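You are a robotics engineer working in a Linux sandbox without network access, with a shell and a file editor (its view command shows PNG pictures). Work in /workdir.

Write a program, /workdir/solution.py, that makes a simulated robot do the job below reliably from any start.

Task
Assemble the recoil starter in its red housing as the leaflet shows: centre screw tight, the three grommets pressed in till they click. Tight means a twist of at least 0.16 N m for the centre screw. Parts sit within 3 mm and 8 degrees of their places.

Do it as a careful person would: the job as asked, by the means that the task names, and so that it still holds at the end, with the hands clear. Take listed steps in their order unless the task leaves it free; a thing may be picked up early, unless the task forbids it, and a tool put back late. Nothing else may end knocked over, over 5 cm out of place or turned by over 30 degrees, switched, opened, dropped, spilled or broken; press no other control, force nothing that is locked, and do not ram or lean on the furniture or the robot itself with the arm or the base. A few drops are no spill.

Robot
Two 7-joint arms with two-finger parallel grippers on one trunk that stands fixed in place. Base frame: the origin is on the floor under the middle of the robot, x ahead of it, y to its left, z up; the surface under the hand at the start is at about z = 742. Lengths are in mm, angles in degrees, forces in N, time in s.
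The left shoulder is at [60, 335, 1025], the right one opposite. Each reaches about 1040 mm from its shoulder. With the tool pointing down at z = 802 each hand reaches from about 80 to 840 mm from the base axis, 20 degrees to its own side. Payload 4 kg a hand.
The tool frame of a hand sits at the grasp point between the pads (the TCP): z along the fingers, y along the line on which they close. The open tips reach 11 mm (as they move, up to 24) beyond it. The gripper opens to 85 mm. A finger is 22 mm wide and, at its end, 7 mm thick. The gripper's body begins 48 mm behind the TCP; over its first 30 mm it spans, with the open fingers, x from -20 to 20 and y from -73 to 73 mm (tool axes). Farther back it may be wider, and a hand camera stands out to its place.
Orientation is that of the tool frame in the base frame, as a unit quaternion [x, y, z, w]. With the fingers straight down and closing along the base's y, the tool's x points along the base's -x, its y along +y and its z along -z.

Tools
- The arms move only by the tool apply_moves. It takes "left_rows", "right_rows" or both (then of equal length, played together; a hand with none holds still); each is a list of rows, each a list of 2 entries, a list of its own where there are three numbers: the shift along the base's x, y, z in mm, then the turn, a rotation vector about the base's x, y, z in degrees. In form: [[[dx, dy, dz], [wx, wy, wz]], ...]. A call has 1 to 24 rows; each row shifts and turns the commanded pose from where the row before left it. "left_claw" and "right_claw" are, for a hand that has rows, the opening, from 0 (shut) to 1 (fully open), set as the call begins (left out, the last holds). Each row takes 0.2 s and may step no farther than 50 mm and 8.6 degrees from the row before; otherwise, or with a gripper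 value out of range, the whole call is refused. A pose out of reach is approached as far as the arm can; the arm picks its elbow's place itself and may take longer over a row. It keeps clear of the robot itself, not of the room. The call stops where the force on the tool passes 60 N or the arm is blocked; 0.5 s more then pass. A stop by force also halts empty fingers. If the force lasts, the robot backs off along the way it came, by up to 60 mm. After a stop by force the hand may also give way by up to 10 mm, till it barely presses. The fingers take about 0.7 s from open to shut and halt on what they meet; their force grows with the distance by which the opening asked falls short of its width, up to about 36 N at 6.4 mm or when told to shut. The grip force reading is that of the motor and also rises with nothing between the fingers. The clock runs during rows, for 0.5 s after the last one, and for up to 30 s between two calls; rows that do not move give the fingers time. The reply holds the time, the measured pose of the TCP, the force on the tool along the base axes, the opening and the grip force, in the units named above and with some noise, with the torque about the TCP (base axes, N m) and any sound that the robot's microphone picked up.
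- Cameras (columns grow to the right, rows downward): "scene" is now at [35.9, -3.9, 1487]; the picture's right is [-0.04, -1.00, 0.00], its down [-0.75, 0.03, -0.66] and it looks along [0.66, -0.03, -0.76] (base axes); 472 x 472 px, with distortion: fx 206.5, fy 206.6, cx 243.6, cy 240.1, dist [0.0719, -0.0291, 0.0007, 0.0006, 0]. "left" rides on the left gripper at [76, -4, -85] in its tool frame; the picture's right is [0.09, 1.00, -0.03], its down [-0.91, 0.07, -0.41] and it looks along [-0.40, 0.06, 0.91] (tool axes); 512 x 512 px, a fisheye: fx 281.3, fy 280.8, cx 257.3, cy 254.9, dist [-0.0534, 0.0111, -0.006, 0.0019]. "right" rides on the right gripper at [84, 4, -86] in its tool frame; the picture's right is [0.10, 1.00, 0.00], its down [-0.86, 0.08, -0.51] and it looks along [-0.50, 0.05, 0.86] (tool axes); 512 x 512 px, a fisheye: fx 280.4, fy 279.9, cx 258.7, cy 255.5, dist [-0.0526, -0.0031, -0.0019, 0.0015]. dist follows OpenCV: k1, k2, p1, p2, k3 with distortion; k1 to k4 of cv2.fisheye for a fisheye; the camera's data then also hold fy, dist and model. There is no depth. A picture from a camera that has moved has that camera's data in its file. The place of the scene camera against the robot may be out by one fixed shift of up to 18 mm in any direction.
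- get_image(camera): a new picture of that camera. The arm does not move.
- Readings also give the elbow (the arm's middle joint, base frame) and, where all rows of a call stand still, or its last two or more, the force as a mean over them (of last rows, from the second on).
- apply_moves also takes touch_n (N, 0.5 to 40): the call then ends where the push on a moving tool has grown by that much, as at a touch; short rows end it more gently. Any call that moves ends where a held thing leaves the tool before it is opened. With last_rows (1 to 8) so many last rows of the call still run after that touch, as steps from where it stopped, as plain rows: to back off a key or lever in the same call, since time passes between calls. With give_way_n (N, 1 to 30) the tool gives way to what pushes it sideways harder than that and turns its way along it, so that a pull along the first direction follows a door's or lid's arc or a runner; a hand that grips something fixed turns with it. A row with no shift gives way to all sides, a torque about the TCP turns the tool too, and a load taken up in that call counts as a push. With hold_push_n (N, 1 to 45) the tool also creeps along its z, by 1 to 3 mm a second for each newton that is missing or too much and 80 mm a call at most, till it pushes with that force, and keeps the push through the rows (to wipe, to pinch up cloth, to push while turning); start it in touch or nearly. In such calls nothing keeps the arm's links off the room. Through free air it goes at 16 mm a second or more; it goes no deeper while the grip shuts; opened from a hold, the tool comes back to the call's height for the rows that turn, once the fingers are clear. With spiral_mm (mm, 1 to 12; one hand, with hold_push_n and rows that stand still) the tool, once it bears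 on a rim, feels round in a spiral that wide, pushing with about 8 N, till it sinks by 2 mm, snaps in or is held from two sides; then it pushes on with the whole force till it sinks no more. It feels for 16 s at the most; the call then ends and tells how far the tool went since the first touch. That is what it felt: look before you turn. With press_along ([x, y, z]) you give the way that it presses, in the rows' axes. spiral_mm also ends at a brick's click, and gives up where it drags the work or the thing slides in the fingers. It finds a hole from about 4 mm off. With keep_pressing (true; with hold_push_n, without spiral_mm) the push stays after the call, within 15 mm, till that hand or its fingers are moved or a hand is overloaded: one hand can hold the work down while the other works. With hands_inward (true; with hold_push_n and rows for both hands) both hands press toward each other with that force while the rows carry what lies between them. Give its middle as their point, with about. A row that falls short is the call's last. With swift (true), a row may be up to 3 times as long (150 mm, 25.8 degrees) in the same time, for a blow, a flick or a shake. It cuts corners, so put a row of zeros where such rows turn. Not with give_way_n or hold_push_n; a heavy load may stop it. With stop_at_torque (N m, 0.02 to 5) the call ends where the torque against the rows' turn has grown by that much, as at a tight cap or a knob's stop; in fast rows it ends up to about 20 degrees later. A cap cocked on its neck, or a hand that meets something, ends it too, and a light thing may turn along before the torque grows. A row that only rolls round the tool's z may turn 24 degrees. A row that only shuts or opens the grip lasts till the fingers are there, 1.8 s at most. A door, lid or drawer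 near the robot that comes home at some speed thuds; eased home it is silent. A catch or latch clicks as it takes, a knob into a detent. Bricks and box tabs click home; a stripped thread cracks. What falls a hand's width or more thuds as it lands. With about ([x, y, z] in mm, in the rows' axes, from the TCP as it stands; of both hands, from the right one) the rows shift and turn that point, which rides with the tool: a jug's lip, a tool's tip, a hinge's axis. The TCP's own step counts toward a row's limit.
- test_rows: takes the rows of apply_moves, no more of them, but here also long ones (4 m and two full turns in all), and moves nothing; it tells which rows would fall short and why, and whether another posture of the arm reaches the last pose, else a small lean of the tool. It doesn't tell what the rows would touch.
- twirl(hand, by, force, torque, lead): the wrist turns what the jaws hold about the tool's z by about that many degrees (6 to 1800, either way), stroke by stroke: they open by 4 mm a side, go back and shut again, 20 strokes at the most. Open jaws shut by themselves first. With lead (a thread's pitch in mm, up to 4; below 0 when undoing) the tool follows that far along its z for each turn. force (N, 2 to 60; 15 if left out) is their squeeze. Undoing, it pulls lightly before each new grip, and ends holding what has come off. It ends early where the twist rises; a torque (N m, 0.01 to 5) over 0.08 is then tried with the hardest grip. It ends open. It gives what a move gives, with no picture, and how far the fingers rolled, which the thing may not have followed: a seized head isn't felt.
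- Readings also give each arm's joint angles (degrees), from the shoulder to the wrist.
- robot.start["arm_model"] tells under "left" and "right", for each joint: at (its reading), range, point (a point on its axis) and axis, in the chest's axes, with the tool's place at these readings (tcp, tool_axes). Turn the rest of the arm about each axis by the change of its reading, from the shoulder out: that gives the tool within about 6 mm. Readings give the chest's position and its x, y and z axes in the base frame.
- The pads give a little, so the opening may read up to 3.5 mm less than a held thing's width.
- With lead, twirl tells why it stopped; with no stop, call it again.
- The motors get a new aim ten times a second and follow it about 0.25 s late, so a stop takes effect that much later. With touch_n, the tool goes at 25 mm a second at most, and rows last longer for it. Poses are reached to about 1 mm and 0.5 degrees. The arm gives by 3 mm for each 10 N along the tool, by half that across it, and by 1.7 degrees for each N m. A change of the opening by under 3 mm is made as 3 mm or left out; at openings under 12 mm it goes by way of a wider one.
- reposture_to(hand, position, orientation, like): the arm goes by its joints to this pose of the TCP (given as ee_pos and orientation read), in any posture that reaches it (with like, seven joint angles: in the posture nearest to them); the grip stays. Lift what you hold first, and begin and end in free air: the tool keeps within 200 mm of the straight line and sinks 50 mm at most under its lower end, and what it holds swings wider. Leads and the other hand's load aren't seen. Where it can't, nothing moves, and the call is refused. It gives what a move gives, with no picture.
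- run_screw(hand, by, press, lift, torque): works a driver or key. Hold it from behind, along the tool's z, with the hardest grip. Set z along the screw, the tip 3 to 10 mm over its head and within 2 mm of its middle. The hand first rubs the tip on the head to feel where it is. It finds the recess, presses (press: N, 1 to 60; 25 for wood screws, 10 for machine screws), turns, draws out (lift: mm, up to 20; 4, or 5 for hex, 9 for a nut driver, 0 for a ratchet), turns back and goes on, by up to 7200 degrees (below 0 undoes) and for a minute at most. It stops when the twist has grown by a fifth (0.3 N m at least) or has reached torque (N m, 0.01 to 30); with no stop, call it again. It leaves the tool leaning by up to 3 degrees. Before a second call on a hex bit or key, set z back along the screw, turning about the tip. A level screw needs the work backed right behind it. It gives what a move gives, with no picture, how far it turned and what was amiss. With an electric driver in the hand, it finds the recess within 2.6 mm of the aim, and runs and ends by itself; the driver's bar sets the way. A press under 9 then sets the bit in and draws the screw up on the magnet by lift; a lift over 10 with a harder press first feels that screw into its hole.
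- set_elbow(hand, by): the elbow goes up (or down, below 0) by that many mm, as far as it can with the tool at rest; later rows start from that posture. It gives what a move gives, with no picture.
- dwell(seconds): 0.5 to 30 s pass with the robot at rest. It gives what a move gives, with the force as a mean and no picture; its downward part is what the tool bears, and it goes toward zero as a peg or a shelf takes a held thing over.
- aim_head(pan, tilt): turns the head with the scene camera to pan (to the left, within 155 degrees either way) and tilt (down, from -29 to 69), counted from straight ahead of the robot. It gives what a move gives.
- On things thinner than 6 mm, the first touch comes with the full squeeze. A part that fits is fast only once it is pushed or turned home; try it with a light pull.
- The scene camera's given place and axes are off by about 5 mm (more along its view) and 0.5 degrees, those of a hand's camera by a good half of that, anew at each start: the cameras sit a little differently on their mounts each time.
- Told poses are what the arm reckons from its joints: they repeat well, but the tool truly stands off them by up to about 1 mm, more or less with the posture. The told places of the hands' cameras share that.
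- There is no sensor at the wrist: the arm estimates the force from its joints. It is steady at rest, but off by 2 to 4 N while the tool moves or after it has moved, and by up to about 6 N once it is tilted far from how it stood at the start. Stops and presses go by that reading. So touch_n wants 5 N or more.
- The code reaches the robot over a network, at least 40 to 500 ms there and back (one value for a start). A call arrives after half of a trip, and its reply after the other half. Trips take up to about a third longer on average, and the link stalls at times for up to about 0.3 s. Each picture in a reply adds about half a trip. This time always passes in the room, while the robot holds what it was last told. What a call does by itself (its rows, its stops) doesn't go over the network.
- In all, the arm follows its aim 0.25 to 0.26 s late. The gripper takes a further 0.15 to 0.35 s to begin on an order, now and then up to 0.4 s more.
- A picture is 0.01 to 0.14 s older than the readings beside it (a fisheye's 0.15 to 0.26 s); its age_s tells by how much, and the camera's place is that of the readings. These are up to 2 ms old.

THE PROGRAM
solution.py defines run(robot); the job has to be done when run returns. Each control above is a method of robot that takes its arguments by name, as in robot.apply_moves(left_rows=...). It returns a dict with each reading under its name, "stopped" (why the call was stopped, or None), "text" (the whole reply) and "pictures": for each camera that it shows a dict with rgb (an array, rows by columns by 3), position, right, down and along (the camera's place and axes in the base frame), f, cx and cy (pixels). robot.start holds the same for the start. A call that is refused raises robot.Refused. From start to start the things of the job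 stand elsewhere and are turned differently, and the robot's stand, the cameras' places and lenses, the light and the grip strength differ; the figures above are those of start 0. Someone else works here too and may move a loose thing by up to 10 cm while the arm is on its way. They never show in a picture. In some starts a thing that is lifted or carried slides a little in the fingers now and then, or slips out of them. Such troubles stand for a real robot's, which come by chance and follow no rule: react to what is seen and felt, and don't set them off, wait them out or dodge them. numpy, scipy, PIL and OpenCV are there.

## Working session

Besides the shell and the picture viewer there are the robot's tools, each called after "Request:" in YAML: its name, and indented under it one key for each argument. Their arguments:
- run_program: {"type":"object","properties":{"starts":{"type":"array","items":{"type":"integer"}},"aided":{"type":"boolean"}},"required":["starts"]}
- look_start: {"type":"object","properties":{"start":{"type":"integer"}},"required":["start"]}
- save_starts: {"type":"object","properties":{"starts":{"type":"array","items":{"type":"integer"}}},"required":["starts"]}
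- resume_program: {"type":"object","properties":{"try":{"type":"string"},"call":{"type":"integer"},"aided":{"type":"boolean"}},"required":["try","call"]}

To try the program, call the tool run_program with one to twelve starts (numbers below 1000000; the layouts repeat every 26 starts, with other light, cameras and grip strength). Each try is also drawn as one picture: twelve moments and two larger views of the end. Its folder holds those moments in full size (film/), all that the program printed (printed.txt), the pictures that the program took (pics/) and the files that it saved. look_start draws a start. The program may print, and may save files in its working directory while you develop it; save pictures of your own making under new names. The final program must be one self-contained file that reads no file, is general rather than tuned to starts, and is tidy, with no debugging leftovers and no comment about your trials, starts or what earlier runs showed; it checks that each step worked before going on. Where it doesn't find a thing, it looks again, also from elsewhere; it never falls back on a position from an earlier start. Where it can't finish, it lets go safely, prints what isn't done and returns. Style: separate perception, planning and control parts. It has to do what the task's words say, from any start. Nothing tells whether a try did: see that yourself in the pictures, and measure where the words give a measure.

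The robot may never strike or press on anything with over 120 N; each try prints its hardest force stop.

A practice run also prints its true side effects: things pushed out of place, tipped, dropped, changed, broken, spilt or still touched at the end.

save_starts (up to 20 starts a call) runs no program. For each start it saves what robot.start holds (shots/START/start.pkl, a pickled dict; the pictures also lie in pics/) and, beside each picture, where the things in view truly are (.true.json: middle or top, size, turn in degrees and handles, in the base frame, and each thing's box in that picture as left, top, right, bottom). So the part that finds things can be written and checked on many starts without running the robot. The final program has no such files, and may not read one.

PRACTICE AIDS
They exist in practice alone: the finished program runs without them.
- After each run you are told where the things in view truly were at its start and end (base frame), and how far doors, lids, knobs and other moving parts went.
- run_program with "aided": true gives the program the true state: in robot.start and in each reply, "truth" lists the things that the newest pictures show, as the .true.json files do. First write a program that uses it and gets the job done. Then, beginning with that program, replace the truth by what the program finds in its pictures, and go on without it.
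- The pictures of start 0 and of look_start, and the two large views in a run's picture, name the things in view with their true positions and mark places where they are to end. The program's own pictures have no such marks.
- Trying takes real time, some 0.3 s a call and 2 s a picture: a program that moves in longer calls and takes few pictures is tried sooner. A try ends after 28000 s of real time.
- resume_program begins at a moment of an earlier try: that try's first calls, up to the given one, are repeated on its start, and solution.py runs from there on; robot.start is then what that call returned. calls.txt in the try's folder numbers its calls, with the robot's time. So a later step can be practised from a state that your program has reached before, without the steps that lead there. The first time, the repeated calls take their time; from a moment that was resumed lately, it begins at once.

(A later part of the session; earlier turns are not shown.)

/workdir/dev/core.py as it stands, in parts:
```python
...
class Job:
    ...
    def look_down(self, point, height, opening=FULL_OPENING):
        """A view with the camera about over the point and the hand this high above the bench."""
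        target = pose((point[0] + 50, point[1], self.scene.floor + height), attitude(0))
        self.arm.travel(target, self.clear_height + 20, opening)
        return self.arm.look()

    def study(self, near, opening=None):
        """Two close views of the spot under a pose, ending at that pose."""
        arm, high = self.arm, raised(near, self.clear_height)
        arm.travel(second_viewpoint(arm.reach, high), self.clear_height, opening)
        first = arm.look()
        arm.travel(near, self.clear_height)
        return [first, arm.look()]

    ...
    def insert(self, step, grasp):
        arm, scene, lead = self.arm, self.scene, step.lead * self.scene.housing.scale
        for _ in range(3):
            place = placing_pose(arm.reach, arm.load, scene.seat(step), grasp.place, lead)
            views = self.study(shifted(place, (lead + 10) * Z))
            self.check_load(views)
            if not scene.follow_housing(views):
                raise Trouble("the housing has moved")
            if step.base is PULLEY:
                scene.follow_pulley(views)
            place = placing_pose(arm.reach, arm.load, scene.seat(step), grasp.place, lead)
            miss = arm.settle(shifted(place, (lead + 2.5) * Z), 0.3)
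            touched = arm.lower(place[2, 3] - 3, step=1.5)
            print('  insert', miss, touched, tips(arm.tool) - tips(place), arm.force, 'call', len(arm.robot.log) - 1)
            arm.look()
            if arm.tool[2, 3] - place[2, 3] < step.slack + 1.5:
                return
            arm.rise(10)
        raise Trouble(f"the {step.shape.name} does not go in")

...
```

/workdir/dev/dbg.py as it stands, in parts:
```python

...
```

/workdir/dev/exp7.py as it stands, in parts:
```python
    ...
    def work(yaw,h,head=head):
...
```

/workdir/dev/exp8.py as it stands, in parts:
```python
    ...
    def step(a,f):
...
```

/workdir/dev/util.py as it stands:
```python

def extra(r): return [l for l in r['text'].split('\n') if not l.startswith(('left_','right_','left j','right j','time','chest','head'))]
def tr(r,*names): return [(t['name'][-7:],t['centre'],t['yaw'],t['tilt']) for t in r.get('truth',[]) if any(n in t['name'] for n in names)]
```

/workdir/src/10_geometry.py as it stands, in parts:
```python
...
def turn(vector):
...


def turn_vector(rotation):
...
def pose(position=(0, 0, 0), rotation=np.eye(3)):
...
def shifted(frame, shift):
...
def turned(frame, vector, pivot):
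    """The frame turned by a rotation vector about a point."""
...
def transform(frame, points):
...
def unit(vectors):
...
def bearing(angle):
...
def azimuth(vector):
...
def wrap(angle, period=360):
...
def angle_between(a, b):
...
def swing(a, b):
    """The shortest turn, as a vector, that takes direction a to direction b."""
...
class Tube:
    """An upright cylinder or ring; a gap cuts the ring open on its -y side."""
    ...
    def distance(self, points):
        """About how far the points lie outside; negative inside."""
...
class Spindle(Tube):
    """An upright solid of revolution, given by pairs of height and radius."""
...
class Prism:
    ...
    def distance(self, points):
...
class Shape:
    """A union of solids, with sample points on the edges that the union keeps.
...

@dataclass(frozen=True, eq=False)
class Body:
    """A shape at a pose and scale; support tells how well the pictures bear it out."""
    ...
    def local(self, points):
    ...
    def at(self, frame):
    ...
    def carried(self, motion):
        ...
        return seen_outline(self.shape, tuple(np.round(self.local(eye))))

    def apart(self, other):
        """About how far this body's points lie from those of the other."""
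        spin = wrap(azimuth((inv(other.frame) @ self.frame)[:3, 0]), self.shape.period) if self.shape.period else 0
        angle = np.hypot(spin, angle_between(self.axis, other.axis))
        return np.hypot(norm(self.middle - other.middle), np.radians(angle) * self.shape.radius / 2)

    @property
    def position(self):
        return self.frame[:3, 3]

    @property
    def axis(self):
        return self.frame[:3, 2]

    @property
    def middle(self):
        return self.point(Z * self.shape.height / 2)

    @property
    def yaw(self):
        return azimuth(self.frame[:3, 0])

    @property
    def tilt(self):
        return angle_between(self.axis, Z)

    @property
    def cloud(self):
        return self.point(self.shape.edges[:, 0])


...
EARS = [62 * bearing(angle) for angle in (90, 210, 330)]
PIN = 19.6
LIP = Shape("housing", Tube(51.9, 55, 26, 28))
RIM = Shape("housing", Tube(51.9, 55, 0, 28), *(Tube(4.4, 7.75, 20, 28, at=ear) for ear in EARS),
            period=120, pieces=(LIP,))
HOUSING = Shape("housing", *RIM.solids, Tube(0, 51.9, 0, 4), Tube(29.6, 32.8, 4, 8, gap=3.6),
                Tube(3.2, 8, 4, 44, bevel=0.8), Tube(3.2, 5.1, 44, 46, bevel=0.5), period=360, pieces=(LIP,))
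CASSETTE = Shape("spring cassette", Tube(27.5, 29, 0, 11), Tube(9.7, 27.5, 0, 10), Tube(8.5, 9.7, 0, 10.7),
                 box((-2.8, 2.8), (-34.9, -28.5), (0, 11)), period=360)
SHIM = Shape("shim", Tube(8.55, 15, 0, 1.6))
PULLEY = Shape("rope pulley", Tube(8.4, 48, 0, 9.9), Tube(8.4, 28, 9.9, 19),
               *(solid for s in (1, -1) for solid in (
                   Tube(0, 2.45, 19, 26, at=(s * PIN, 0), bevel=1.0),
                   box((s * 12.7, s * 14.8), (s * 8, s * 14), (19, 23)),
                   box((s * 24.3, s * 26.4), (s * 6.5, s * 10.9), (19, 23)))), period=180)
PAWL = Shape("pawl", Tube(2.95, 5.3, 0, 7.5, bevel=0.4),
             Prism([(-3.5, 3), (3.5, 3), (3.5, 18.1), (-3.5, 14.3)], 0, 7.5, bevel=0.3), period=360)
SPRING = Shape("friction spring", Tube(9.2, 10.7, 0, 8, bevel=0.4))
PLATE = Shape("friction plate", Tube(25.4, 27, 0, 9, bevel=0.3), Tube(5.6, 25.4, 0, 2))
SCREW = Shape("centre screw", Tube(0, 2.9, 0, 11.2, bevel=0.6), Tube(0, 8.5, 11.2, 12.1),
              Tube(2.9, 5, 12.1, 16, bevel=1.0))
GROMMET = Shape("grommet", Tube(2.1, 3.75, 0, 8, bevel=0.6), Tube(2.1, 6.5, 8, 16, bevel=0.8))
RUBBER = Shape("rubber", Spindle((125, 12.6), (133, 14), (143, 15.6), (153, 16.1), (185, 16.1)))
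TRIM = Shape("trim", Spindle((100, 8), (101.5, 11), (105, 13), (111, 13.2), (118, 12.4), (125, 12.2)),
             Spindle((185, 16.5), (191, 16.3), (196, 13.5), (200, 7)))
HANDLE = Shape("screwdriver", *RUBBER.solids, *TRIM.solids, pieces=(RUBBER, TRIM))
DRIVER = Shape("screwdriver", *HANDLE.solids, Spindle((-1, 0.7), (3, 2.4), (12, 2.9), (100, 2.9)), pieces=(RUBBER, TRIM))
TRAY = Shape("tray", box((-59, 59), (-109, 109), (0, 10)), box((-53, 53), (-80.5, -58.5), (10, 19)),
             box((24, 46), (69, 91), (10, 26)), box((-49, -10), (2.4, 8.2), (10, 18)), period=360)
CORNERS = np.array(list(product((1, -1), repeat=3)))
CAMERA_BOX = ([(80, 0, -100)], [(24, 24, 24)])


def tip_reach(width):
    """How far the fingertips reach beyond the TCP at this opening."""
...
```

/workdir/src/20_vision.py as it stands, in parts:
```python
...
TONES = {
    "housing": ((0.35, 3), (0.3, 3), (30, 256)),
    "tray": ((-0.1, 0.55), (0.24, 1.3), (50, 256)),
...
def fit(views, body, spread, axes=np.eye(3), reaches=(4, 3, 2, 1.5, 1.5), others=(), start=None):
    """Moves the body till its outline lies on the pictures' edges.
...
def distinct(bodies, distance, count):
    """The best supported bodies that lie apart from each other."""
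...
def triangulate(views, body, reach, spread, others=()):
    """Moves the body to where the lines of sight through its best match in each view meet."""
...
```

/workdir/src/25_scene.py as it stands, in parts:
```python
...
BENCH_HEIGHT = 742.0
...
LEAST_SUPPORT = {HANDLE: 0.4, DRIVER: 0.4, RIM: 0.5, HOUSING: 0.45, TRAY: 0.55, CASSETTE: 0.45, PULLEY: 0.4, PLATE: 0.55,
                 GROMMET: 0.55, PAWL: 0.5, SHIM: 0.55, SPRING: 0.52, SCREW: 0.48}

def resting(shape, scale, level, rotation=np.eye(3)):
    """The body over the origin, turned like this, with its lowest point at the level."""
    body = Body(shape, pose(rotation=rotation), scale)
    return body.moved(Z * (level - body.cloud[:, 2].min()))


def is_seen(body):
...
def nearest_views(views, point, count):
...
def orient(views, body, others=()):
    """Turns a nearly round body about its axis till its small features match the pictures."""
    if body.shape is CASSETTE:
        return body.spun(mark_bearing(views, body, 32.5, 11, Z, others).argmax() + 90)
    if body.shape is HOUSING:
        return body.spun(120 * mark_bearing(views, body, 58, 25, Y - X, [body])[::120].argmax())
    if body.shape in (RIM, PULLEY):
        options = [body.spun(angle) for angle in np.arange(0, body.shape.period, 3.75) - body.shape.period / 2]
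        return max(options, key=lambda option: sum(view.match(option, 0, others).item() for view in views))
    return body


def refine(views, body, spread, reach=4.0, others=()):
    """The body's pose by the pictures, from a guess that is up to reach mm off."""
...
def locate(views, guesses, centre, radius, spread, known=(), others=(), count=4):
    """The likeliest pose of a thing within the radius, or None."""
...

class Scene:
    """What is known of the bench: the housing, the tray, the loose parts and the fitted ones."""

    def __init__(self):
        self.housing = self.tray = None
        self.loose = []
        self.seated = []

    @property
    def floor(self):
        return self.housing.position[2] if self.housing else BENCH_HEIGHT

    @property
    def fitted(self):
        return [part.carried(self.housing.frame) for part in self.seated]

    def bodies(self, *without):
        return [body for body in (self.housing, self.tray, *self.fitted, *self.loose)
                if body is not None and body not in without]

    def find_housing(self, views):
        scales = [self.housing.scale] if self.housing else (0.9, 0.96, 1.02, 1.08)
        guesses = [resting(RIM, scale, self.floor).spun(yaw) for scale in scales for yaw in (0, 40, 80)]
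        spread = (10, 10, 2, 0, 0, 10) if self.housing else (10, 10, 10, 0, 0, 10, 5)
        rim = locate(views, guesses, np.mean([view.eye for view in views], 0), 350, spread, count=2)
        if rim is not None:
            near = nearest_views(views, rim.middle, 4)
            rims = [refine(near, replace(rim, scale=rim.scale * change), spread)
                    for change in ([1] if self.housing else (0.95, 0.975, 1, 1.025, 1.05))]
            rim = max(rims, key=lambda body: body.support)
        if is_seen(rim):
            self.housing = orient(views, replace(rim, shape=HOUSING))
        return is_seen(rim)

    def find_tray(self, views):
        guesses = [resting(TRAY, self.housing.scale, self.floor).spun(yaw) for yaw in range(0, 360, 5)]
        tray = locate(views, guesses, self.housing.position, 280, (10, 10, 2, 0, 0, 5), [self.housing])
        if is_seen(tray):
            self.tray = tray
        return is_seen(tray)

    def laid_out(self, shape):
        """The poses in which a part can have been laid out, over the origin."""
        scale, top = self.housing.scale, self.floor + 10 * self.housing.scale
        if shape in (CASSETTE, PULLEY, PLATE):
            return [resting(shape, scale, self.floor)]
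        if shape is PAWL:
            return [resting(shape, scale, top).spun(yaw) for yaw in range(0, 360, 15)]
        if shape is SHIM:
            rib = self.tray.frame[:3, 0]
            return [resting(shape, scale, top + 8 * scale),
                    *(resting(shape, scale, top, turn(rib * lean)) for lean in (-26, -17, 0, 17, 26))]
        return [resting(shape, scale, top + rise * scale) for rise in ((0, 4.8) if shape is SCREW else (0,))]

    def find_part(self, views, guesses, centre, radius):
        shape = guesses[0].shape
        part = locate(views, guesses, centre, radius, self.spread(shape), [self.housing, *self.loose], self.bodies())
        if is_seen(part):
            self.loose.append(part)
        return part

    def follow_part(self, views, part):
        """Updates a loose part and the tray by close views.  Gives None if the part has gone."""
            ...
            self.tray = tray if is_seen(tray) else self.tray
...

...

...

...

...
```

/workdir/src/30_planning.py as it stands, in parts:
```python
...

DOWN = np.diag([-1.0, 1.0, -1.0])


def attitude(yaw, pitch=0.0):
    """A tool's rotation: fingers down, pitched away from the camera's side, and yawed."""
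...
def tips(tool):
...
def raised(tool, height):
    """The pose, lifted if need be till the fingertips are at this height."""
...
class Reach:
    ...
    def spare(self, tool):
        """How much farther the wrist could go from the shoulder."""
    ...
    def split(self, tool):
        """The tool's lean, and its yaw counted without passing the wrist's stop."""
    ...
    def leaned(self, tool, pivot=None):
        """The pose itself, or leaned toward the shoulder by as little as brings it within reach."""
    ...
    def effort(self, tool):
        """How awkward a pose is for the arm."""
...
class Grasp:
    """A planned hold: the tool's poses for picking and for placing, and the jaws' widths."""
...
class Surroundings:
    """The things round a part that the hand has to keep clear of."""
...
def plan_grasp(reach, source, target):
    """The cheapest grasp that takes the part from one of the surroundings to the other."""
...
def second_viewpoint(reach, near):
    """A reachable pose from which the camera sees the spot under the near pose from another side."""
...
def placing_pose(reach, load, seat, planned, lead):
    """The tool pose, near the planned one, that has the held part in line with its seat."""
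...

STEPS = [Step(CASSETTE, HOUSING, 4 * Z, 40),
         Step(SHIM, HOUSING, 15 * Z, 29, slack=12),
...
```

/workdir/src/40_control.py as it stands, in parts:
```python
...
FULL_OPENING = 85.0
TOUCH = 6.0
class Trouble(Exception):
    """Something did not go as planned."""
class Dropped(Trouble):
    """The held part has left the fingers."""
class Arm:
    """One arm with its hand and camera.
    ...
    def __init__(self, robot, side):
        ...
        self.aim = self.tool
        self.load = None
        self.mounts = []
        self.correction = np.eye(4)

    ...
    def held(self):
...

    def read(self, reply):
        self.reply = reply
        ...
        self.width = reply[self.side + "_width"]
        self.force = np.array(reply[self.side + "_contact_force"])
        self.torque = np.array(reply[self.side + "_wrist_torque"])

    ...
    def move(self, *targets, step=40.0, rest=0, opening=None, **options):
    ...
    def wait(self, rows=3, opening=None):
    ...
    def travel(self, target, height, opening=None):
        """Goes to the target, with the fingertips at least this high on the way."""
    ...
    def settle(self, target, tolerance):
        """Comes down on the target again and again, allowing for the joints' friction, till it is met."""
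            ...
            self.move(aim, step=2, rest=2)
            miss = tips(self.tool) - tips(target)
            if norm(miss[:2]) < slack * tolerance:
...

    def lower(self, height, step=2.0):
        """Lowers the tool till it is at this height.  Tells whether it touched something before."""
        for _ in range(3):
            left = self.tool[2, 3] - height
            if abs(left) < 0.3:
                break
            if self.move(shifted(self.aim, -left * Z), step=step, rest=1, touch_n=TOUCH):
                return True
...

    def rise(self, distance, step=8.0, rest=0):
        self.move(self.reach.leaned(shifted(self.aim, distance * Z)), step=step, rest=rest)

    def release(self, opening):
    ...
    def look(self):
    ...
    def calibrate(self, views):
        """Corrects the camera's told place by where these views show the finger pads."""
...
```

View /tmp/a.png

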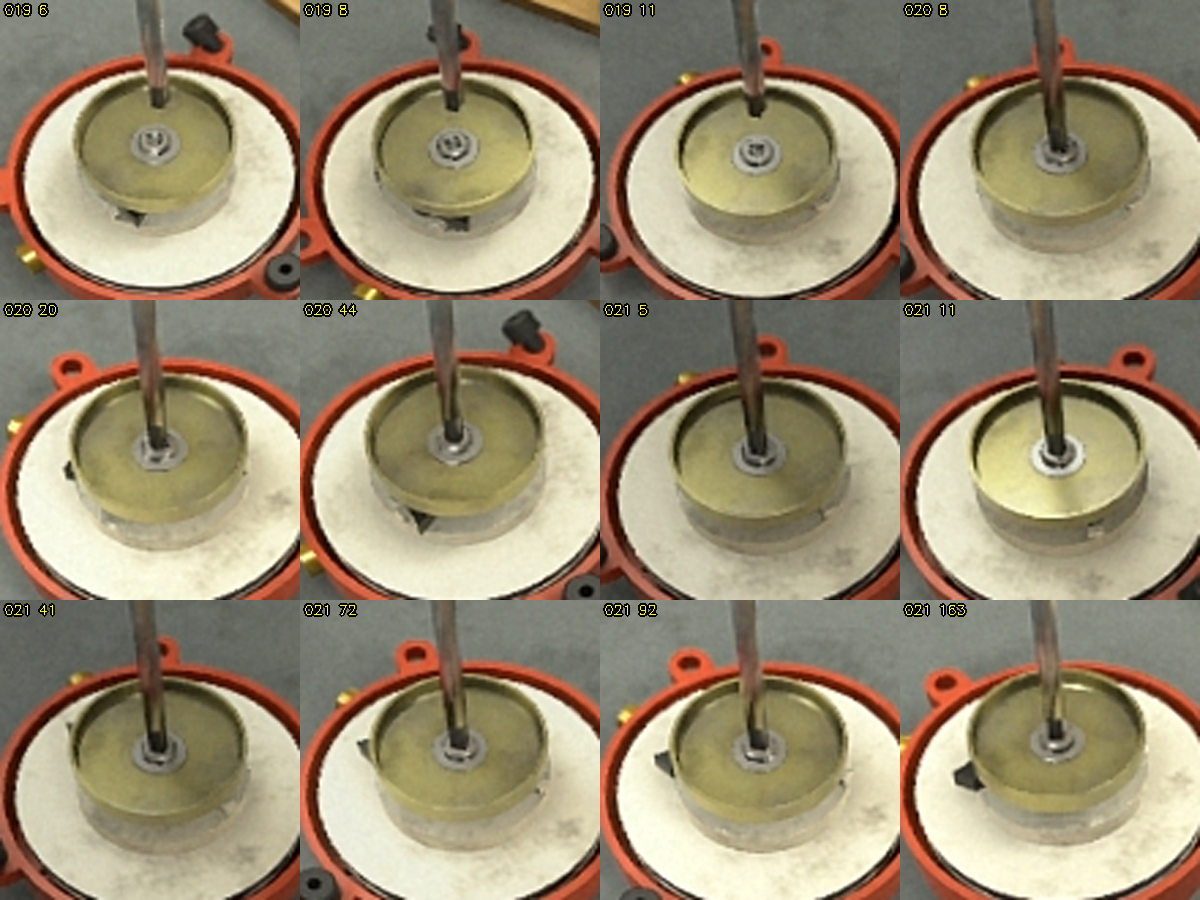

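```bash
cd /workdir; python - <<'E'
s=open('src/10_geometry.py').read()
a=s.index('LIP = Shape('); b=s.index('HOUSING = Shape(')
s=s[:a]+'''LIP = Shape("housing", Tube(51.9, 55, 26, 28))
LUGS = Shape("housing", *(Tube(4.4, 7.75, 20, 28, at=ear) for ear in EARS), period=120)
RIM = Shape("housing", Tube(51.9, 55, 0, 28), *LUGS.solids, period=120, pieces=(LIP,))
'''+s[b:]
s=s.replace("Spindle((-1, 0.7), (3, 2.4), (12, 2.9), (100, 2.9)), pieces=(RUBBER, TRIM))","Spindle((0, 1), (3, 2.4), (12, 2.9), (100, 2.9)), pieces=(RUBBER, TRIM))")
s=s.replace('''CAMERA_BOX = ([(80, 0, -100)], [(24, 24, 24)])
''','''CAMERA_BOX = ([(80, 0, -100)], [(24, 24, 24)])
HAND_BALLS = np.array([(0, 0, 5, 20), (0, 0, -35, 42), (0, 0, -80, 48), (0, 0, -130, 48), (0, 0, -190, 52),
                       (0, 0, -250, 56), (0, 0, -310, 64), (80, 0, -100, 36)], float)
''')
open('src/10_geometry.py','w').write(s)
s=open('src/20_vision.py').read()
s=s.replace('"housing": ((0.35, 3), (0.3, 3), (30, 256))','"housing": ((0.25, 3), (0.22, 3), (30, 256))')
open('src/20_vision.py','w').write(s)

s=open('src/25_scene.py').read()
s=s.replace('''    if body.shape in (RIM, PULLEY):
''','''    if body.shape is RIM:
        return body.at(orient(views, replace(body, shape=LUGS)).frame)
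    if body.shape in (LUGS, PULLEY):
''')
s=s.replace('''

def resting(''','''
# The leans, other than upright, in which a thing can come to rest.
FALLEN = {CASSETTE: (12, 180), SHIM: (20,), PULLEY: (12, 180), PAWL: (180, 90, -90), SPRING: (25, 90),
          PLATE: (15, 180), SCREW: (66, 180), GROMMET: (72, 90, 180), DRIVER: (86.5,)}


def resting(''',1)
a=s.index('class Scene:')
s=s[:a]+'''class Scene:
    """What is known of the bench: the housing, the tray, the loose things and the fitted parts."""

    def __init__(self):
        self.housing = self.tray = None
        self.loose = []
        self.seated = []

    @property
    def floor(self):
        return self.housing.position[2] if self.housing else BENCH_HEIGHT

    @property
    def fitted(self):
        return self.contents(self.housing)

    def contents(self, housing):
        return [part.carried(housing.frame) for part in self.seated]

    def bodies(self, *without):
        return [body for body in (self.housing, self.tray, *self.fitted, *self.loose)
                if body is not None and body not in without]

    def parts(self, shape):
        return [part for part in self.loose if part.shape is shape]

    def find_housing(self, views):
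        scales = [self.housing.scale] if self.housing else (0.9, 0.96, 1.02, 1.08)
        guesses = [resting(RIM, scale, self.floor).spun(yaw) for scale in scales for yaw in (0, 40, 80)]
        spread = (10, 10, 2, 0, 0, 10) if self.housing else (10, 10, 10, 0, 0, 10, 5)
        rim = locate(views, guesses, np.mean([view.eye for view in views], 0), 350, spread, count=2)
        if rim is not None:
            near = nearest_views(views, rim.middle, 4)
            rims = [refine(near, replace(rim, scale=rim.scale * change), spread, others=self.contents(rim))
                    for change in ([1] if self.housing else (0.95, 0.975, 1, 1.025, 1.05))]
            rim = max(rims, key=lambda body: body.support)
            print('  find housing', rim.position, round(rim.scale, 3), round(rim.support, 2))  #D
        if is_seen(rim):
            self.housing = orient(views, replace(rim, shape=HOUSING))
        return is_seen(rim)

    def find_tray(self, views):
        guesses = [resting(TRAY, self.housing.scale, self.floor).spun(yaw) for yaw in range(0, 360, 5)]
        tray = locate(views, guesses, self.housing.position, 330, (10, 10, 2, 0, 0, 5), [self.housing])
        self.tray = tray if is_seen(tray) else self.tray
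        print('  find tray', tray and (tray.position, round(tray.support, 2)))  #D

    def laid_out(self, shape):
        """The poses in which a part can have been laid out, over the origin."""
        scale, top = self.housing.scale, self.floor + 10 * self.housing.scale
        if shape in (CASSETTE, PULLEY, PLATE):
            return [resting(shape, scale, self.floor)]
        if shape is PAWL:
            return [resting(shape, scale, top).spun(yaw) for yaw in range(0, 360, 15)]
        if shape is SHIM:
            rib = self.tray.frame[:3, 0]
            return [resting(shape, scale, top + 8 * scale),
                    *(resting(shape, scale, top, turn(rib * lean)) for lean in (-26, -17, 0, 17, 26))]
        return [resting(shape, scale, top + rise * scale) for rise in ((0, 4.8) if shape is SCREW else (0,))]

    def find_laid_out(self, views, shape, centre, radius):
        self.add(locate(views, self.laid_out(shape), centre, radius, self.spread(shape),
                        [self.housing, *self.loose], self.bodies()))

    def find_stray(self, views, shape, centre, radius):
        """Looks for a part that may lie any way up, on the bench, on the tray or in the housing."""
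        rotations = [turn(Z * yaw) @ turn(Y * lean) for lean in (0, *FALLEN[shape])
                     for yaw in range(0, 360, 20 if lean % 180 > 45 or shape is PAWL else 60 if lean % 180 else 360)]
        known = [*self.loose, *(part for part in self.fitted if part.shape is shape)]
        areas = [(5, centre, radius, [self.housing, *known])]
        if norm((self.housing.position - centre)[:2]) < radius:
            areas.append((self.fitted[-1].middle[2] - self.floor if self.seated else 10,
                          self.housing.position, 70 + shape.radius, known))
        found = [locate(views, [resting(shape, self.housing.scale, self.floor + level, r) for r in rotations],
                        middle, extent, (6, 6, 15, 8, 8, 8), blanked, self.bodies(), count=8)
                 for level, middle, extent, blanked in areas]
        self.add(max(filter(None, found), key=lambda part: part.support, default=None))

    def find_driver(self, views, centre, radius):
        guesses = [replace(resting(DRIVER, 1.0, self.floor - 1, turn(Z * yaw) @ turn(Y * lean)), shape=HANDLE)
                   for lean in FALLEN[DRIVER] for yaw in range(0, 360, 10)]
        handle = locate(views, guesses, centre, radius, (5, 5, 3, 3, 3, 4, 4))
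        if handle is not None:
            self.add(fit(views, replace(handle, shape=DRIVER), (2, 2, 2, 1, 1, 1, 1), others=self.bodies()))

    def add(self, part):
        """Enters a loose thing, if the pictures bear it out, and gives it back."""
        if part: print('  see', part.shape.name[-6:], part.position, round(part.tilt), round(part.yaw), round(part.support, 2))  #D
        if not is_seen(part):
            return None
        if part.shape is PULLEY and abs(wrap(part.yaw - self.housing.yaw)) > 90:
            part = part.spun(180)
        self.loose.append(part)
        return part

    def follow_part(self, views, part):
        """Updates a loose thing and the tray by close views.  Gives None if the thing has gone."""
        if self.tray and self.tray.shape.distance(self.tray.local(part.middle)) < 40:
            tray = refine(views, self.tray, (2, 2, 2, 0.3, 0.3, 1), 3, self.loose)
            self.tray = tray if is_seen(tray) else self.tray
        self.loose.remove(part)
        spread = self.spread(part.shape) if part.tilt < 5 else (3, 3, 2, 8, 8, 6)
        return self.add(refine(views, part, spread, 6, self.bodies()))

    def follow_housing(self, views):
        """Updates the housing's pose.  Tells whether it is still about where it was."""
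        depth = 2 if len(views) > 1 else 0.1
        level = self.housing.at(pose(self.housing.position, turn(Z * self.housing.yaw)))
        moved = triangulate(views, level, 6, (5, 5, depth), self.fitted)
        spun = moved.at(orient(views, replace(moved, shape=LUGS)).frame)
        housing = max((fit(views, start, (3, 3, depth, 0.2, 0.2, 4), reaches=(5, 4, 3, 2, 1.5, 1.5),
                           others=self.contents(start)) for start in distinct([moved, spun], 1, 2)),
                      key=lambda body: body.support)
        print('  housing', housing.position - self.housing.position, round(wrap(housing.yaw - self.housing.yaw), 1), round(housing.support, 2))  #D
        if is_seen(housing):
            self.housing = housing
        return is_seen(housing)

    def follow_pulley(self, views):
        index = [part.shape for part in self.seated].index(PULLEY)
        fitted = self.fitted
        pulley = fit(views, fitted.pop(index), (0.5, 0.5, 0.3, 0.1, 0.1, 4), others=[self.housing, *fitted])
        self.seated[index] = pulley.carried(inv(self.housing.frame))
        print('  pulley', self.seated[index].position, round(self.seated[index].yaw, 1), round(pulley.support, 2))  #D

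    def seat(self, step):
        """The part of this step as it is to sit."""
        base = next(body for body in (self.housing, *self.fitted) if body.shape is step.base)
        return Body(step.shape, pose(base.point(step.place), base.frame[:3, :3]), base.scale).spun(step.yaw)

    def sits(self, views, step):
        """Tells whether the views show the part of this step in its seat."""
        seat = self.seat(step)
        part = refine(views, seat, (2, 2, 4, 2, 2, 5), 5, self.bodies())
        offset = seat.local(part.position)
        spin = wrap(part.yaw - seat.yaw, step.shape.period) if step.shape.period else 0
        print('  sits', offset, round(part.tilt, 1), round(spin, 1), round(part.support, 2))  #D
        return (part.support > 0.7 * LEAST_SUPPORT[step.shape] and norm(offset[:2]) < 2.2 and offset[2] < 2.6
                and part.tilt < 8 and abs(spin) < 8)

    def enter(self, step):
        self.seated.append(self.seat(step).carried(inv(self.housing.frame)))

    @staticmethod
    def spread(shape):
        tilt = {SHIM: 8, SCREW: 1.5, GROMMET: 1.5}.get(shape, 0.3)
        return 3, 3, 2, tilt, tilt, 6


'''
open('src/25_scene.py','w').write(s)

s=open('src/30_planning.py').read()
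s=s.replace('''@dataclass(frozen=True, eq=False)
class Step:''','''def driver_grip(reach, driver, slant, most_roll):
    """The tool pose that takes a lying screwdriver by its handle, at a slant to its axis, or None.

    The hand is rolled toward the shoulder, away from what stands behind, by as little as brings it within reach.
    """
    along = unit(driver.axis * (1, 1, 0))
    handle = driver.point(160 * Z)
    upright = pose(handle, turn(swing(along, driver.axis)) @ attitude(azimuth(along), slant - 90))
    sense = np.sign(np.cross(along, Z) @ (reach.shoulder - handle))
    corners = CORNERS * (8, DRIVER_OPENING / 2 + 6, 0) + Z * tip_reach(32)
    for roll in range(8, most_roll + 1, 2):
        tool = turned(upright, driver.axis * sense * roll, handle)
        depth = transform(tool, corners)[:, 2].min() - (handle[2] - 13 * driver.scale)
        tool = tool @ pose(Z * depth / -tool[2, 2])
        if reach.spare(tool) > 0 and reach.effort(tool) < np.inf:
            return tool
    return None


def handy_place(reach, driver, others):
    """The nearest pose on the bench, no farther back, in which the screwdriver can be taken for work."""
    def rear(body):
        return body.cloud[:, 0].max()

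    moves = product(range(0, 121, 8), (0, -40, 40), range(-180, 180, 5))
    for pull, aside, spin in sorted(moves, key=lambda m: max(np.hypot(m[0], m[1]) / 50, abs(m[2]) / 30)):
        moved = driver.at(turned(driver.frame, spin * Z, driver.middle)).moved((-pull, aside, 0))
        spine = moved.point(np.outer(np.arange(0, 201, 10), Z))
        gaps = np.min([other.shape.distance(other.local(spine)) for other in others], 0)
        if (rear(moved) <= max(rear(driver), 740) and gaps.min() > 4 and gaps[13:].min() > 36
                and driver_grip(reach, moved, DRIVER_SLANT, 12) is not None):
            return moved
    return None


def driving_pose(load, point, yaw):
    """The tool pose that stands the held screwdriver upright with its tip at the point."""
    rotation = attitude(yaw, DRIVER_SLANT)
    rotation = turn(swing(rotation @ load.axis, Z)) @ rotation
    return pose(point - rotation @ load.position, rotation)


def driving_sweep(reach, load, point):
    """The first and the last yaw of a clockwise stroke with the screwdriver."""
    last = azimuth(point - reach.shoulder) - 22
    return max(yaw for yaw in last + np.arange(0, 131, 5) if reach.spare(driving_pose(load, point, yaw)) > 3), last


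def pressing_poses(presser, holder, housing, grommet):
    """Tool poses, well apart, for shut fingers on a grommet and for the other hand's on the housing's rim."""
    def options(reach, points, leans):
        for point, lean, roll in product(points, leans, (0, 45, 90)):
            yaw = azimuth(point - reach.shoulder) + reach.sense * roll
            tool = reach.leaned(pose(point, turn(-X * reach.sense * lean) @ attitude(yaw)) @ pose(-24 * Z))
            yield tool, transform(tool, HAND_BALLS[:, :3]), reach.effort(tool)

    def cost(pair):
        (_, a, effort_a), (_, b, effort_b) = pair
        gap = (norm(a[:, None] - b, axis=2) - HAND_BALLS[:, 3:] - HAND_BALLS[:, 3]).min()
        return 3 * effort_a + effort_b + 40 * np.exp(-gap / 15)

    ear = azimuth(housing.local(grommet.position))
    rim = housing.point(53.5 * bearing(ear + np.array([92, 150, 180, 210, 268])) + 28 * Z)
    best = min(product(options(presser, [grommet.point(16 * Z)], (0, 5)), options(holder, rim, (0, 10, 20))), key=cost)
    return best[0][0], best[1][0]


@dataclass(frozen=True, eq=False)
class Step:''')
s=s.replace('''DOWN = np.diag([-1.0, 1.0, -1.0])
''','''DOWN = np.diag([-1.0, 1.0, -1.0])
DRIVER_SLANT = 38.0
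DRIVER_OPENING = 44.0
''')
a=s.index('STEPS = [')
s=s[:a]+'''# The screw is first stood in the post; it is home when the top of its flange is at this height.
FLANGE_HOME = 46.5
STACK = [Step(CASSETTE, HOUSING, 4 * Z, 40),
         Step(SHIM, HOUSING, 15 * Z, 29, slack=12),
         Step(PULLEY, HOUSING, 16.6 * Z, 27.4),
         Step(PAWL, PULLEY, 19 * Z + PIN * X, 7),
         Step(PAWL, PULLEY, 19 * Z - PIN * X, 7, yaw=180),
         Step(SPRING, HOUSING, 35.6 * Z, 8.4, slack=1),
         Step(PLATE, HOUSING, 44 * Z, 2),
         Step(SCREW, HOUSING, 41.2 * Z, 4.8, slack=1)]
MOUNTS = [Step(GROMMET, HOUSING, ear + 21.2 * Z, 6.8, slack=2) for ear in EARS]

'''
open('src/30_planning.py','w').write(s)

s=open('src/40_control.py').read()
s=s.replace('''        self.load = None
        self.mounts''','''        self.load = None
        self.idle_force = 0.0
        self.mounts''')
s=s.replace('''    def read(self, reply):''','''    @property
    def probe(self):
        """The hand's working point in the tool frame, with z pointing back up: the fingertips or the driver's tip."""
        return self.load.frame if self.load and self.load.shape is DRIVER else pose(24 * Z, DOWN)

    @property
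    def point(self):
        return (self.tool @ self.probe)[:3, 3]

    @property
    def push(self):
        return self.force[2] - self.idle_force

    @property
    def wrist_play(self):
        """How far the wrist's joints are from their stops."""
        ranges = np.array(self.robot.start["arm_model"][self.side]["range"])
        return (ranges[4:, 1] - np.abs(self.reply[self.side + "_joint angles"][4:])).min()

    def read(self, reply):''')
s=s.replace("miss = tips(self.tool) - tips(target)","miss = self.point - (target @ self.probe)[:3, 3]")
s=s.replace('''        for _ in range(3):
            left =''','''        self.idle_force = self.force[2]
        for _ in range(3):
            left =''')
s=s.replace("rest=1, touch_n=TOUCH):","rest=1, touch_n=TOUCH) or self.push > TOUCH:")
s=s.replace('''    def rise(self''','''    def bear(self, push, spot, spin=0.0):
        """Takes one step toward pressing on the spot with this force, turning clockwise about the working point."""
        shift = 0.5 * (spot - self.point)
        shift[2] = np.clip((self.push - push) / 2.8, -3, 3)
        spun = self.aim @ self.probe @ pose(rotation=turn(-spin * Z)) @ inv(self.probe)
        self.move(shifted(spun, shift), step=6 if spin else 1.5, rest=1)

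    def press(self, push):
        """Presses down with this force where the hand touches.  Gives that spot."""
        spot = self.point
        for _ in range(8):
            if self.push > push - 2.5 or self.point[2] < spot[2] - 6:
                break
            self.bear(push, spot)
        return spot

    def lift_off(self, distance):
        """Takes the push off and rises by the distance."""
        height = self.tool[2, 3] + distance
        self.rise(distance + max(self.push, 0) / 2, step=4, rest=1)
        if self.tool[2, 3] < height - 2:
            self.rise(height - self.tool[2, 3], rest=1)
        self.aim = self.tool

    def rise(self''')
open('src/40_control.py','w').write(s)
E
cat > src/50_task.py <<'E'

# =============================================================================
# Control: the job
# =============================================================================

ATTEMPTS = 5
SURVEY = (((550, 300), (650, 200), (570, 80)), ((570, 0), (670, -100), (570, -180)))
PECKS = ((0, 0), (0, 0), (0.9, 0), (-0.9, 0), (0, 0.9), (0, -0.9))
TIGHT = 0.16


class Job:
    def __init__(self, robot):
        self.arms = [Arm(robot, "left"), Arm(robot, "right")]
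        self.arm = None
        self.scene = Scene()
        self.last_seen = None
        self.grasp = None

    # ---- Looking ----

    @property
    def clear_height(self):
        return self.scene.floor + (240 if self.arm and self.arm.load and self.arm.load.shape is DRIVER else 82)

    def park(self, arm):
        arm.travel(pose((420, 380 * arm.reach.sense, 1000), attitude(0)), self.clear_height + 40, FULL_OPENING)

    def use(self, arm):
        if arm is not self.arm:
            self.park(next(other for other in self.arms if other is not arm))
            self.arm = arm
        return arm

    def use_nearest(self, point):
        if self.arm is None or not self.arm.load and point[1] * self.arm.reach.sense < -90:
            self.use(self.arms[int(point[1] < 0)])
        return self.arm

    def look_down(self, point, height, opening=FULL_OPENING):
        """A view with the camera about over the point and the hand this high above the bench."""
        arm = self.arm
        target = pose((min(point[0] + 50, 730), point[1], self.scene.floor + height), attitude(0))
        arm.travel(raised(target, self.clear_height), self.clear_height + 20, None if arm.load else opening)
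        return arm.look()

    def look_round(self, point, height):
        """Two views of the point from its left and its right."""
        self.use_nearest(point)
        return [self.look_down(point + side * height * Y, height) for side in (0.35, -0.35)]

    def study(self, near, opening=None):
        """Two close views of the spot under a pose, ending at that pose."""
        arm, high = self.arm, raised(near, self.clear_height)
        arm.travel(second_viewpoint(arm.reach, high), self.clear_height, opening)
        first = arm.look()
        arm.travel(near, self.clear_height)
        return [first, arm.look()]

    def survey(self, shift=0):
        """Finds the housing, the tray and the parts that lie as they were laid out."""
        scene, views = self.scene, []
        for arm, spots in zip(self.arms, SURVEY):
            self.use(arm)
            views += [self.look_down(np.add(spot, shift), 173, opening) for spot, opening in zip(spots, (55, 70, 85))]
            arm.calibrate(views[-3:])
        if not scene.find_housing(views):
            raise Trouble("the housing was not found")
        scene.loose = []
        scene.find_tray(views[3:])
        wanted = [step.shape for step in (STACK + MOUNTS)[len(scene.seated):]]
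        for shape in (PULLEY, CASSETTE, PLATE):
            if shape in wanted:
                scene.find_laid_out(views[:3], shape, (600, 200), 330)
        if scene.tray:
            views = [self.look_down(scene.tray.point(along * Y), 115) for along in (-60, 0, 60)]
            for shape in (GROMMET, PAWL, SHIM, SPRING, SCREW):
                for _ in range(wanted.count(shape)):
                    scene.find_laid_out(views, shape, scene.tray.position, 130)

    def find(self, shape):
        """The loose things of this shape.  If none is known, looks for one, outward from where it was last seen."""
        scene = self.scene
        start = scene.housing.position if self.last_seen is None else self.last_seen
        pitch = 210 if shape in (DRIVER, PULLEY, CASSETTE, PLATE) else 150
        spots = [start + pitch * np.array([x, y, 0]) for x, y in product((0, 0.8, -0.8), (0, -1, 1))]
        for spot in sorted(spots, key=lambda spot: norm(spot - start)):
            if scene.parts(shape):
                break
            if 380 < spot[0] < 880:
                views = self.look_round(spot, 0.8 * pitch)
                if shape is DRIVER:
                    scene.find_driver(views, spot, 280)
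                else:
                    scene.find_stray(views, shape, spot, 0.85 * pitch)
        if not scene.parts(shape):
            raise Trouble(f"the {shape.name} was not found")
        return scene.parts(shape)

    def follow_part(self, views, part):
        self.last_seen = part.middle
        seen = self.scene.follow_part(views, part)
        if seen is None:
            raise Trouble(f"the {part.shape.name} is no longer where it was")
        return seen

    def follow_housing(self, views):
        """Tells whether the views show the housing about where it was.  If not, finds it anew."""
        scene = self.scene
        if scene.follow_housing(views):
            return True
        for shift in (0 * X, -80 * X, 90 * Y, -90 * Y):
            if scene.find_housing(self.look_round(scene.housing.position + shift, 190)):
                return False
        raise Trouble("the housing was not found")

    # ---- Fitting the parts ----

    def plan(self, arm, part, step):
        scene = self.scene
        others = scene.bodies(part)
        return plan_grasp(arm.reach, Surroundings(part, others, scene.floor),
                          Surroundings(scene.seat(step).moved(step.slack * Z), others, scene.floor))

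    def pick(self, step):
        options = [(arm, part, self.plan(arm, part, step)) for part in self.find(step.shape) for arm in self.arms]
        arm, part, grasp = min(options, key=lambda o: o[2].cost - o[0].reach.sense * o[1].position[1] / 100)
        if grasp.pick is not None:
            self.use(arm)
            part = self.follow_part(self.study(shifted(grasp.pick, 25 * Z), grasp.opening + 25), part)
            grasp = self.plan(arm, part, step)
        if grasp.pick is None:
            raise Trouble(f"the {step.shape.name} cannot be gripped as it lies")
        print('  grasp', arm.side, round(grasp.cost, 1), *[np.round(np.hstack(arm.reach.split(t))[[0, 1, 3]]) for t in (grasp.pick, grasp.place)], part.local(transform(grasp.pick, Z * tip_reach(grasp.width))), round(grasp.opening - grasp.width))  #D
        self.grip(part, grasp)

    def grip(self, part, grasp):
        """From just over the part: shuts the fingers on it and lifts it."""
        arm, self.grasp = self.arm, grasp
        pick, hover = arm.reach.leaned(grasp.pick), 24 if part.shape is DRIVER else 14
        self.scene.loose.remove(part)
        arm.travel(shifted(pick, (hover + 7) * Z), self.scene.floor + 45, grasp.opening)
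        arm.settle(shifted(pick, hover * Z), 0.5)
        touched = arm.lower(pick[2, 3])
        print('  down', touched, tips(arm.tool) - tips(pick))  #D
        if touched and arm.tool[2, 3] > pick[2, 3] + 2.5:
            raise Trouble(f"the fingers met something over the {part.shape.name}")
        arm.wait(6, 0)
        view = arm.look()
        print('  width', round(arm.width - grasp.width, 1))  #D
        if not -3.5 < arm.width - grasp.width < 2.5:
            raise Trouble(f"the fingers missed the {part.shape.name}")
        arm.load = part.carried(inv(view.tool)).moved(-Y * transform(inv(view.tool), tips(pick))[1])
        self.check_load([view])
        arm.rise(20, step=4)

    def check_load(self, views):
        """Updates the held thing's pose in the fingers by the last of the views."""
        arm, view = self.arm, views[-1]
        if arm.width < self.grasp.width - 6:
            raise Dropped(f"the {arm.load.shape.name} slipped out of the fingers")
        view.held = []
        if arm.load.shape is DRIVER:
            part = fit([view], arm.load.carried(view.tool), (2, 1.5, 1, 1, 3, 1), view.tool[:3, :3], (8, 6, 4, 3, 2, 1.5, 1.5))
        else:
            part = fit([view], arm.load.carried(view.tool), (1, 0.5, 0.3, 0.5, 2, 3), view.tool[:3, :3])
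        load = part.carried(inv(view.tool))
        print('  load', load.position - arm.load.position, turn_vector(load.frame @ inv(arm.load.frame)), round(load.support, 2), arm.width)  #D
        arm.load = load
        for view in views:
            view.held = [load.carried(view.tool)]

    def insert(self, step):
        arm, scene, lead = self.arm, self.scene, step.lead * self.scene.housing.scale

        def placing():
            return placing_pose(arm.reach, arm.load, scene.seat(step), self.grasp.place, lead)

        for count, peck in enumerate(PECKS):
            views = self.study(shifted(placing(), (lead + 10) * Z))
            self.check_load(views)
            if not self.follow_housing(views):
                continue
            if step.base is PULLEY:
                scene.follow_pulley(views)
            place = placing()
            aside = turn(Z * arm.reach.split(place)[1]) @ (*peck, 0)
            miss = arm.settle(shifted(place, aside + (lead + 3) * Z), 0.3)
            touched = arm.lower(place[2, 3] - 1.5, step=1.5)
            print('  insert', miss, touched, tips(arm.tool) - tips(place), round(arm.push), 'call', len(arm.robot.log) - 1)  #D
            if arm.tool[2, 3] - place[2, 3] < step.slack + 1.2 + 0.25 * count:
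                return
            arm.lift_off(10)
        raise Trouble(f"the {step.shape.name} does not go in")

    def inspect(self, step):
        """Tells whether the part of this step is seen in its seat."""
        arm = self.arm
        arm.rise(30, rest=2)
        views = [arm.look()]
        arm.travel(second_viewpoint(arm.reach, raised(arm.aim, self.clear_height)), self.clear_height, FULL_OPENING)
        views.append(arm.look())
        if self.follow_housing(views) and self.scene.sits(views, step):
            return True
        views = self.look_round(self.scene.seat(step).position, 110)
        return self.follow_housing(views) and self.scene.sits(views, step)

    def fit_part(self, step):
        self.pick(step)
        self.insert(step)
        self.arm.release(self.grasp.opening)
        self.last_seen = self.scene.seat(step).position
        if not self.inspect(step):
            raise Trouble(f"the {step.shape.name} does not sit in its place")
        self.scene.enter(step)

    # ---- The screw ----

    def turns_along(self, angle):
        """Tells whether the housing has followed most of the hand's last turn by this angle."""
        before = self.scene.housing.yaw
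        if not self.scene.follow_housing([self.arm.look()]):
            raise Trouble("the housing has moved")
        return wrap(before - self.scene.housing.yaw, 120) > 0.5 * angle

    def run_down(self):
        """Runs the screw down with the fingers, stroke by stroke, till it takes the housing along."""
        scene = self.scene

        def on_flange(arm, height):
            point = scene.housing.point(FLANGE_HOME * Z) + height * Z
            yaw = azimuth(point - arm.reach.shoulder) + (195 if arm.side == "left" else 5)
            return arm.reach.leaned(pose(point + 24 * Z, attitude(yaw)))

        arm = self.use(min(self.arms, key=lambda arm: (round(angle_between(-Z, on_flange(arm, 7)[:3, 2])), arm is not self.arm)))
        heights, opening = [8.0], 10 * scene.housing.scale + 5
        for _ in range(22):
            arm.travel(on_flange(arm, heights[-1] + 12), 0 if len(heights) > 1 else self.clear_height, opening)
            if not self.follow_housing([arm.look()]):
                raise Trouble("the housing has moved")
            arm.settle(on_flange(arm, heights[-1] + 6), 0.8)
            home = on_flange(arm, 0)[2, 3]
            if not arm.lower(home - 4, step=1.5):
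                raise Trouble("the fingers do not meet the screw")
            heights.append(arm.tool[2, 3] - home)
            spot = arm.press(9)
            arm.wait(5, 0)
            print('  stroke', round(heights[-1], 1), arm.width, round(arm.push))  #D
            seated = len(heights) > 6 and max(heights[-5:]) < 1.5 and heights[-5] - heights[-1] < 0.6
            for angle in () if arm.width < 7 else [100] * 2 if heights[-1] > 1.8 else [33] * 6:
                arm.bear(9, spot, angle)
                if angle < 60 and self.turns_along(angle):
                    seated = True
                    break
            arm.release(opening)
            arm.lift_off(10)
            if seated:
                return
        raise Trouble("the screw does not run down")

    def take_driver(self, driver, slant, most_roll):
        arm = self.use(self.arms[0])
        pick = driver_grip(arm.reach, driver, slant, most_roll)
        if pick is not None:
            above = shifted(pick, 45 * Z)
            arm.travel(shifted(above, (-80, 0, 40)), self.clear_height + 20, DRIVER_OPENING)
            views = [arm.look()]
            arm.travel(above, self.clear_height)
            driver = self.follow_part([*views, arm.look()], driver)
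            pick = driver_grip(arm.reach, driver, slant, most_roll + 4)
        if pick is None:
            raise Trouble("the screwdriver is out of reach")
        print('  driver grip', *arm.reach.split(pick), round(arm.reach.spare(pick)), round(driver.scale, 3))  #D
        self.grip(driver, Grasp(0, pick, pick, 32.5 * driver.scale, DRIVER_OPENING))

    def shift_driver(self, driver, target):
        """Takes the screwdriver from above, where the arm reaches farthest, and lays it at the target."""
        self.take_driver(driver, 82, 28)
        spin = wrap(azimuth(target.axis) - azimuth(driver.axis))
        self.put_down(shifted(turned(self.grasp.pick, spin * Z, driver.middle), target.middle - driver.middle),
                      0 if driver.apart(target) < 45 and abs(spin) < 30 else self.scene.floor + 90)

    def fetch_driver(self):
        reach, driver = self.arms[0].reach, self.find(DRIVER)[0]
        handy = handy_place(reach, driver, self.scene.bodies(driver))
        if handy is None:
            raise Trouble("there is no room to take up the screwdriver")
        if handy.apart(driver) > 0.1:
            print('  shift driver', handy.middle - driver.middle, round(angle_between(handy.axis, driver.axis)))  #D
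            self.shift_driver(driver, handy)
            driver = self.find(DRIVER)[0]
        self.take_driver(driver, DRIVER_SLANT, 16)

    def set_tip(self, peck):
        """Stands the screwdriver in the screw's recess, at the beginning of a stroke.  Gives the stroke's length."""
        arm, scene, views = self.arm, self.scene, []
        head = scene.housing.point((FLANGE_HOME + 4) * Z)
        first, last = driving_sweep(arm.reach, arm.load, head)
        for yaw in (first - 70, first):
            arm.travel(driving_pose(arm.load, head + 25 * Z, yaw), 0 if views or arm.held.tilt < 15 else self.clear_height)
            views.append(arm.look())
        self.check_load(views)
        if not self.follow_housing(views):
            return 0
        head = scene.housing.point((FLANGE_HOME + 4) * Z)
        arm.settle(driving_pose(arm.load, head + turn(Z * first) @ (*peck, 4), first), 0.4)
        touched = arm.lower(arm.tool[2, 3] - 14, step=1.5)
        print('  tip', touched, arm.point - head, round(first), round(last), 'call', len(arm.robot.log) - 1)  #D
        return first - last if touched else 0

    def tighten(self):
        """Turns the screw with the screwdriver till the housing, pressed on the bench, turns along."""
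        self.fetch_driver()
        arm = self.arm
        for peck in PECKS:
            sweep = self.set_tip(np.multiply(peck, 2))
            if not sweep:
                continue
            spot, following = arm.press(20), 0
            for _ in range(int(sweep / 8)):
                if arm.wrist_play < 10 or following == 2:
                    break
                arm.bear(20, spot, 8)
                following = following + 1 if self.turns_along(8) else 0
                print('  drive', arm.point - spot, arm.force.round(), round(100 * (arm.torque + np.cross(arm.tool[:3, 3] - arm.point, arm.force) / 1000)[2]))  #D
            arm.lift_off(25)
            if following == 2:
                return
        raise Trouble("the screw does not come tight")

    def return_driver(self):
        self.put_down(self.grasp.pick, self.clear_height)

    # ---- The grommets ----

    def press_grommet(self, step):
        """Presses a grommet home with shut fingers, while the other hand keeps the housing from tipping."""
        scene = self.scene
        presser, holder = self.arms[::1 if scene.seat(step).position[1] > scene.housing.position[1] else -1]

        def poses():
            return pressing_poses(presser.reach, holder.reach, scene.housing, scene.seat(step))

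        self.use(presser)
        if not self.follow_housing([self.look_down(scene.housing.position + side * Y, 120) for side in (40, -40)]):
            raise Trouble("the housing has moved")
        clicked = False
        try:
            for arm, tool in zip((presser, holder), poses()):
                arm.travel(shifted(tool, 14 * Z), self.clear_height, 0)
                arm.settle(shifted(tool, 7 * Z), 1.0)
                print('  over', arm.side, np.round(np.hstack(arm.reach.split(tool))), arm.point - tips(tool))  #D
            for arm, push in ((holder, 22), (presser, 10)):
                if not arm.lower(arm.tool[2, 3] - 12):
                    raise Trouble("the housing has moved")
                spot = arm.press(push)
            for _ in range(14):
                clicked = clicked or "click" in presser.reply["text"]
                print('  press', presser.point - tips(poses()[0]), presser.force.round(), presser.reply[holder.side + '_contact_force'], extra(presser.reply))  #D
                if clicked or presser.push > 47:
                    break
                presser.bear(51, spot)
        finally:
            for arm in (presser, holder):
                arm.lift_off(25)
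            self.park(holder)
        if not clicked:
            print('  NO CLICK')  #D

    # ---- Putting it together ----

    def put_down(self, tool, height):
        """Lays the held thing down with the tool at this pose."""
        arm = self.arm
        arm.travel(shifted(tool, 12 * Z), height)
        arm.lower(tool[2, 3] - 1)
        self.last_seen = arm.held.middle
        arm.release(self.grasp.opening)
        arm.rise(45)

    def recover(self):
        """Empties the hand safely and lifts it clear."""
        arm = self.arm
        try:
            if arm.load and arm.width > 3:
                arm.wait()
                if arm.width > 3:
                    self.put_down(self.grasp.pick, self.clear_height)
        except Trouble as trouble:
            print(f"While putting down: {trouble}.")
        if arm.load:
            self.last_seen = arm.held.middle
        arm.release(arm.width + 7)
        arm.lift_off(30)

    def attempt(self, name, action, *arguments):
        """Tries an action till it works.  Tells whether it did."""
        self.last_seen = None
        for _ in range(ATTEMPTS):
            print('==', name, len(self.arms[0].robot.log) - 1)  #D
            try:
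                action(*arguments)
                return True
            except Trouble as trouble:
                print(f"Trying to {name}: {trouble}.")
                self.recover()
        return False

    def run(self):
        tasks = [("find the parts", self.survey),
                 *((f"fit the {step.shape.name}", self.fit_part, step) for step in STACK),
                 ("run the screw down", self.run_down),
                 ("tighten the screw", self.tighten),
                 ("put the screwdriver back", self.return_driver),
                 *(("fit a grommet", self.fit_part, step) for step in MOUNTS),
                 *(("press a grommet in", self.press_grommet, step) for step in MOUNTS)]
        while tasks and self.attempt(*tasks[0]):
            tasks.pop(0)
        final_views(self)  #D
        for arm in self.arms:
            self.park(arm)
        print("Not done: " + ", ".join(task[0] for task in tasks) + "." if tasks else "The starter is assembled.")


def run(robot):
    Job(robot).run()
E
cat >> dev/util.py <<'E'
def final_views(job):
    if job.scene.housing is None: return
    arm=job.use(job.arms[0]); h=job.scene.housing
    for a in (40,220):
        yaw=wrap(h.yaw+a+180-100)+100
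        yaw=np.clip(yaw,-35,235)
        arm.travel(pose(h.position+(0,0,105),attitude(yaw)),job.clear_height,85); arm.look()
E
./mk.sh dev/util.py dev/dbg.py; python -c "import solution"
```

```text
(no output)
```

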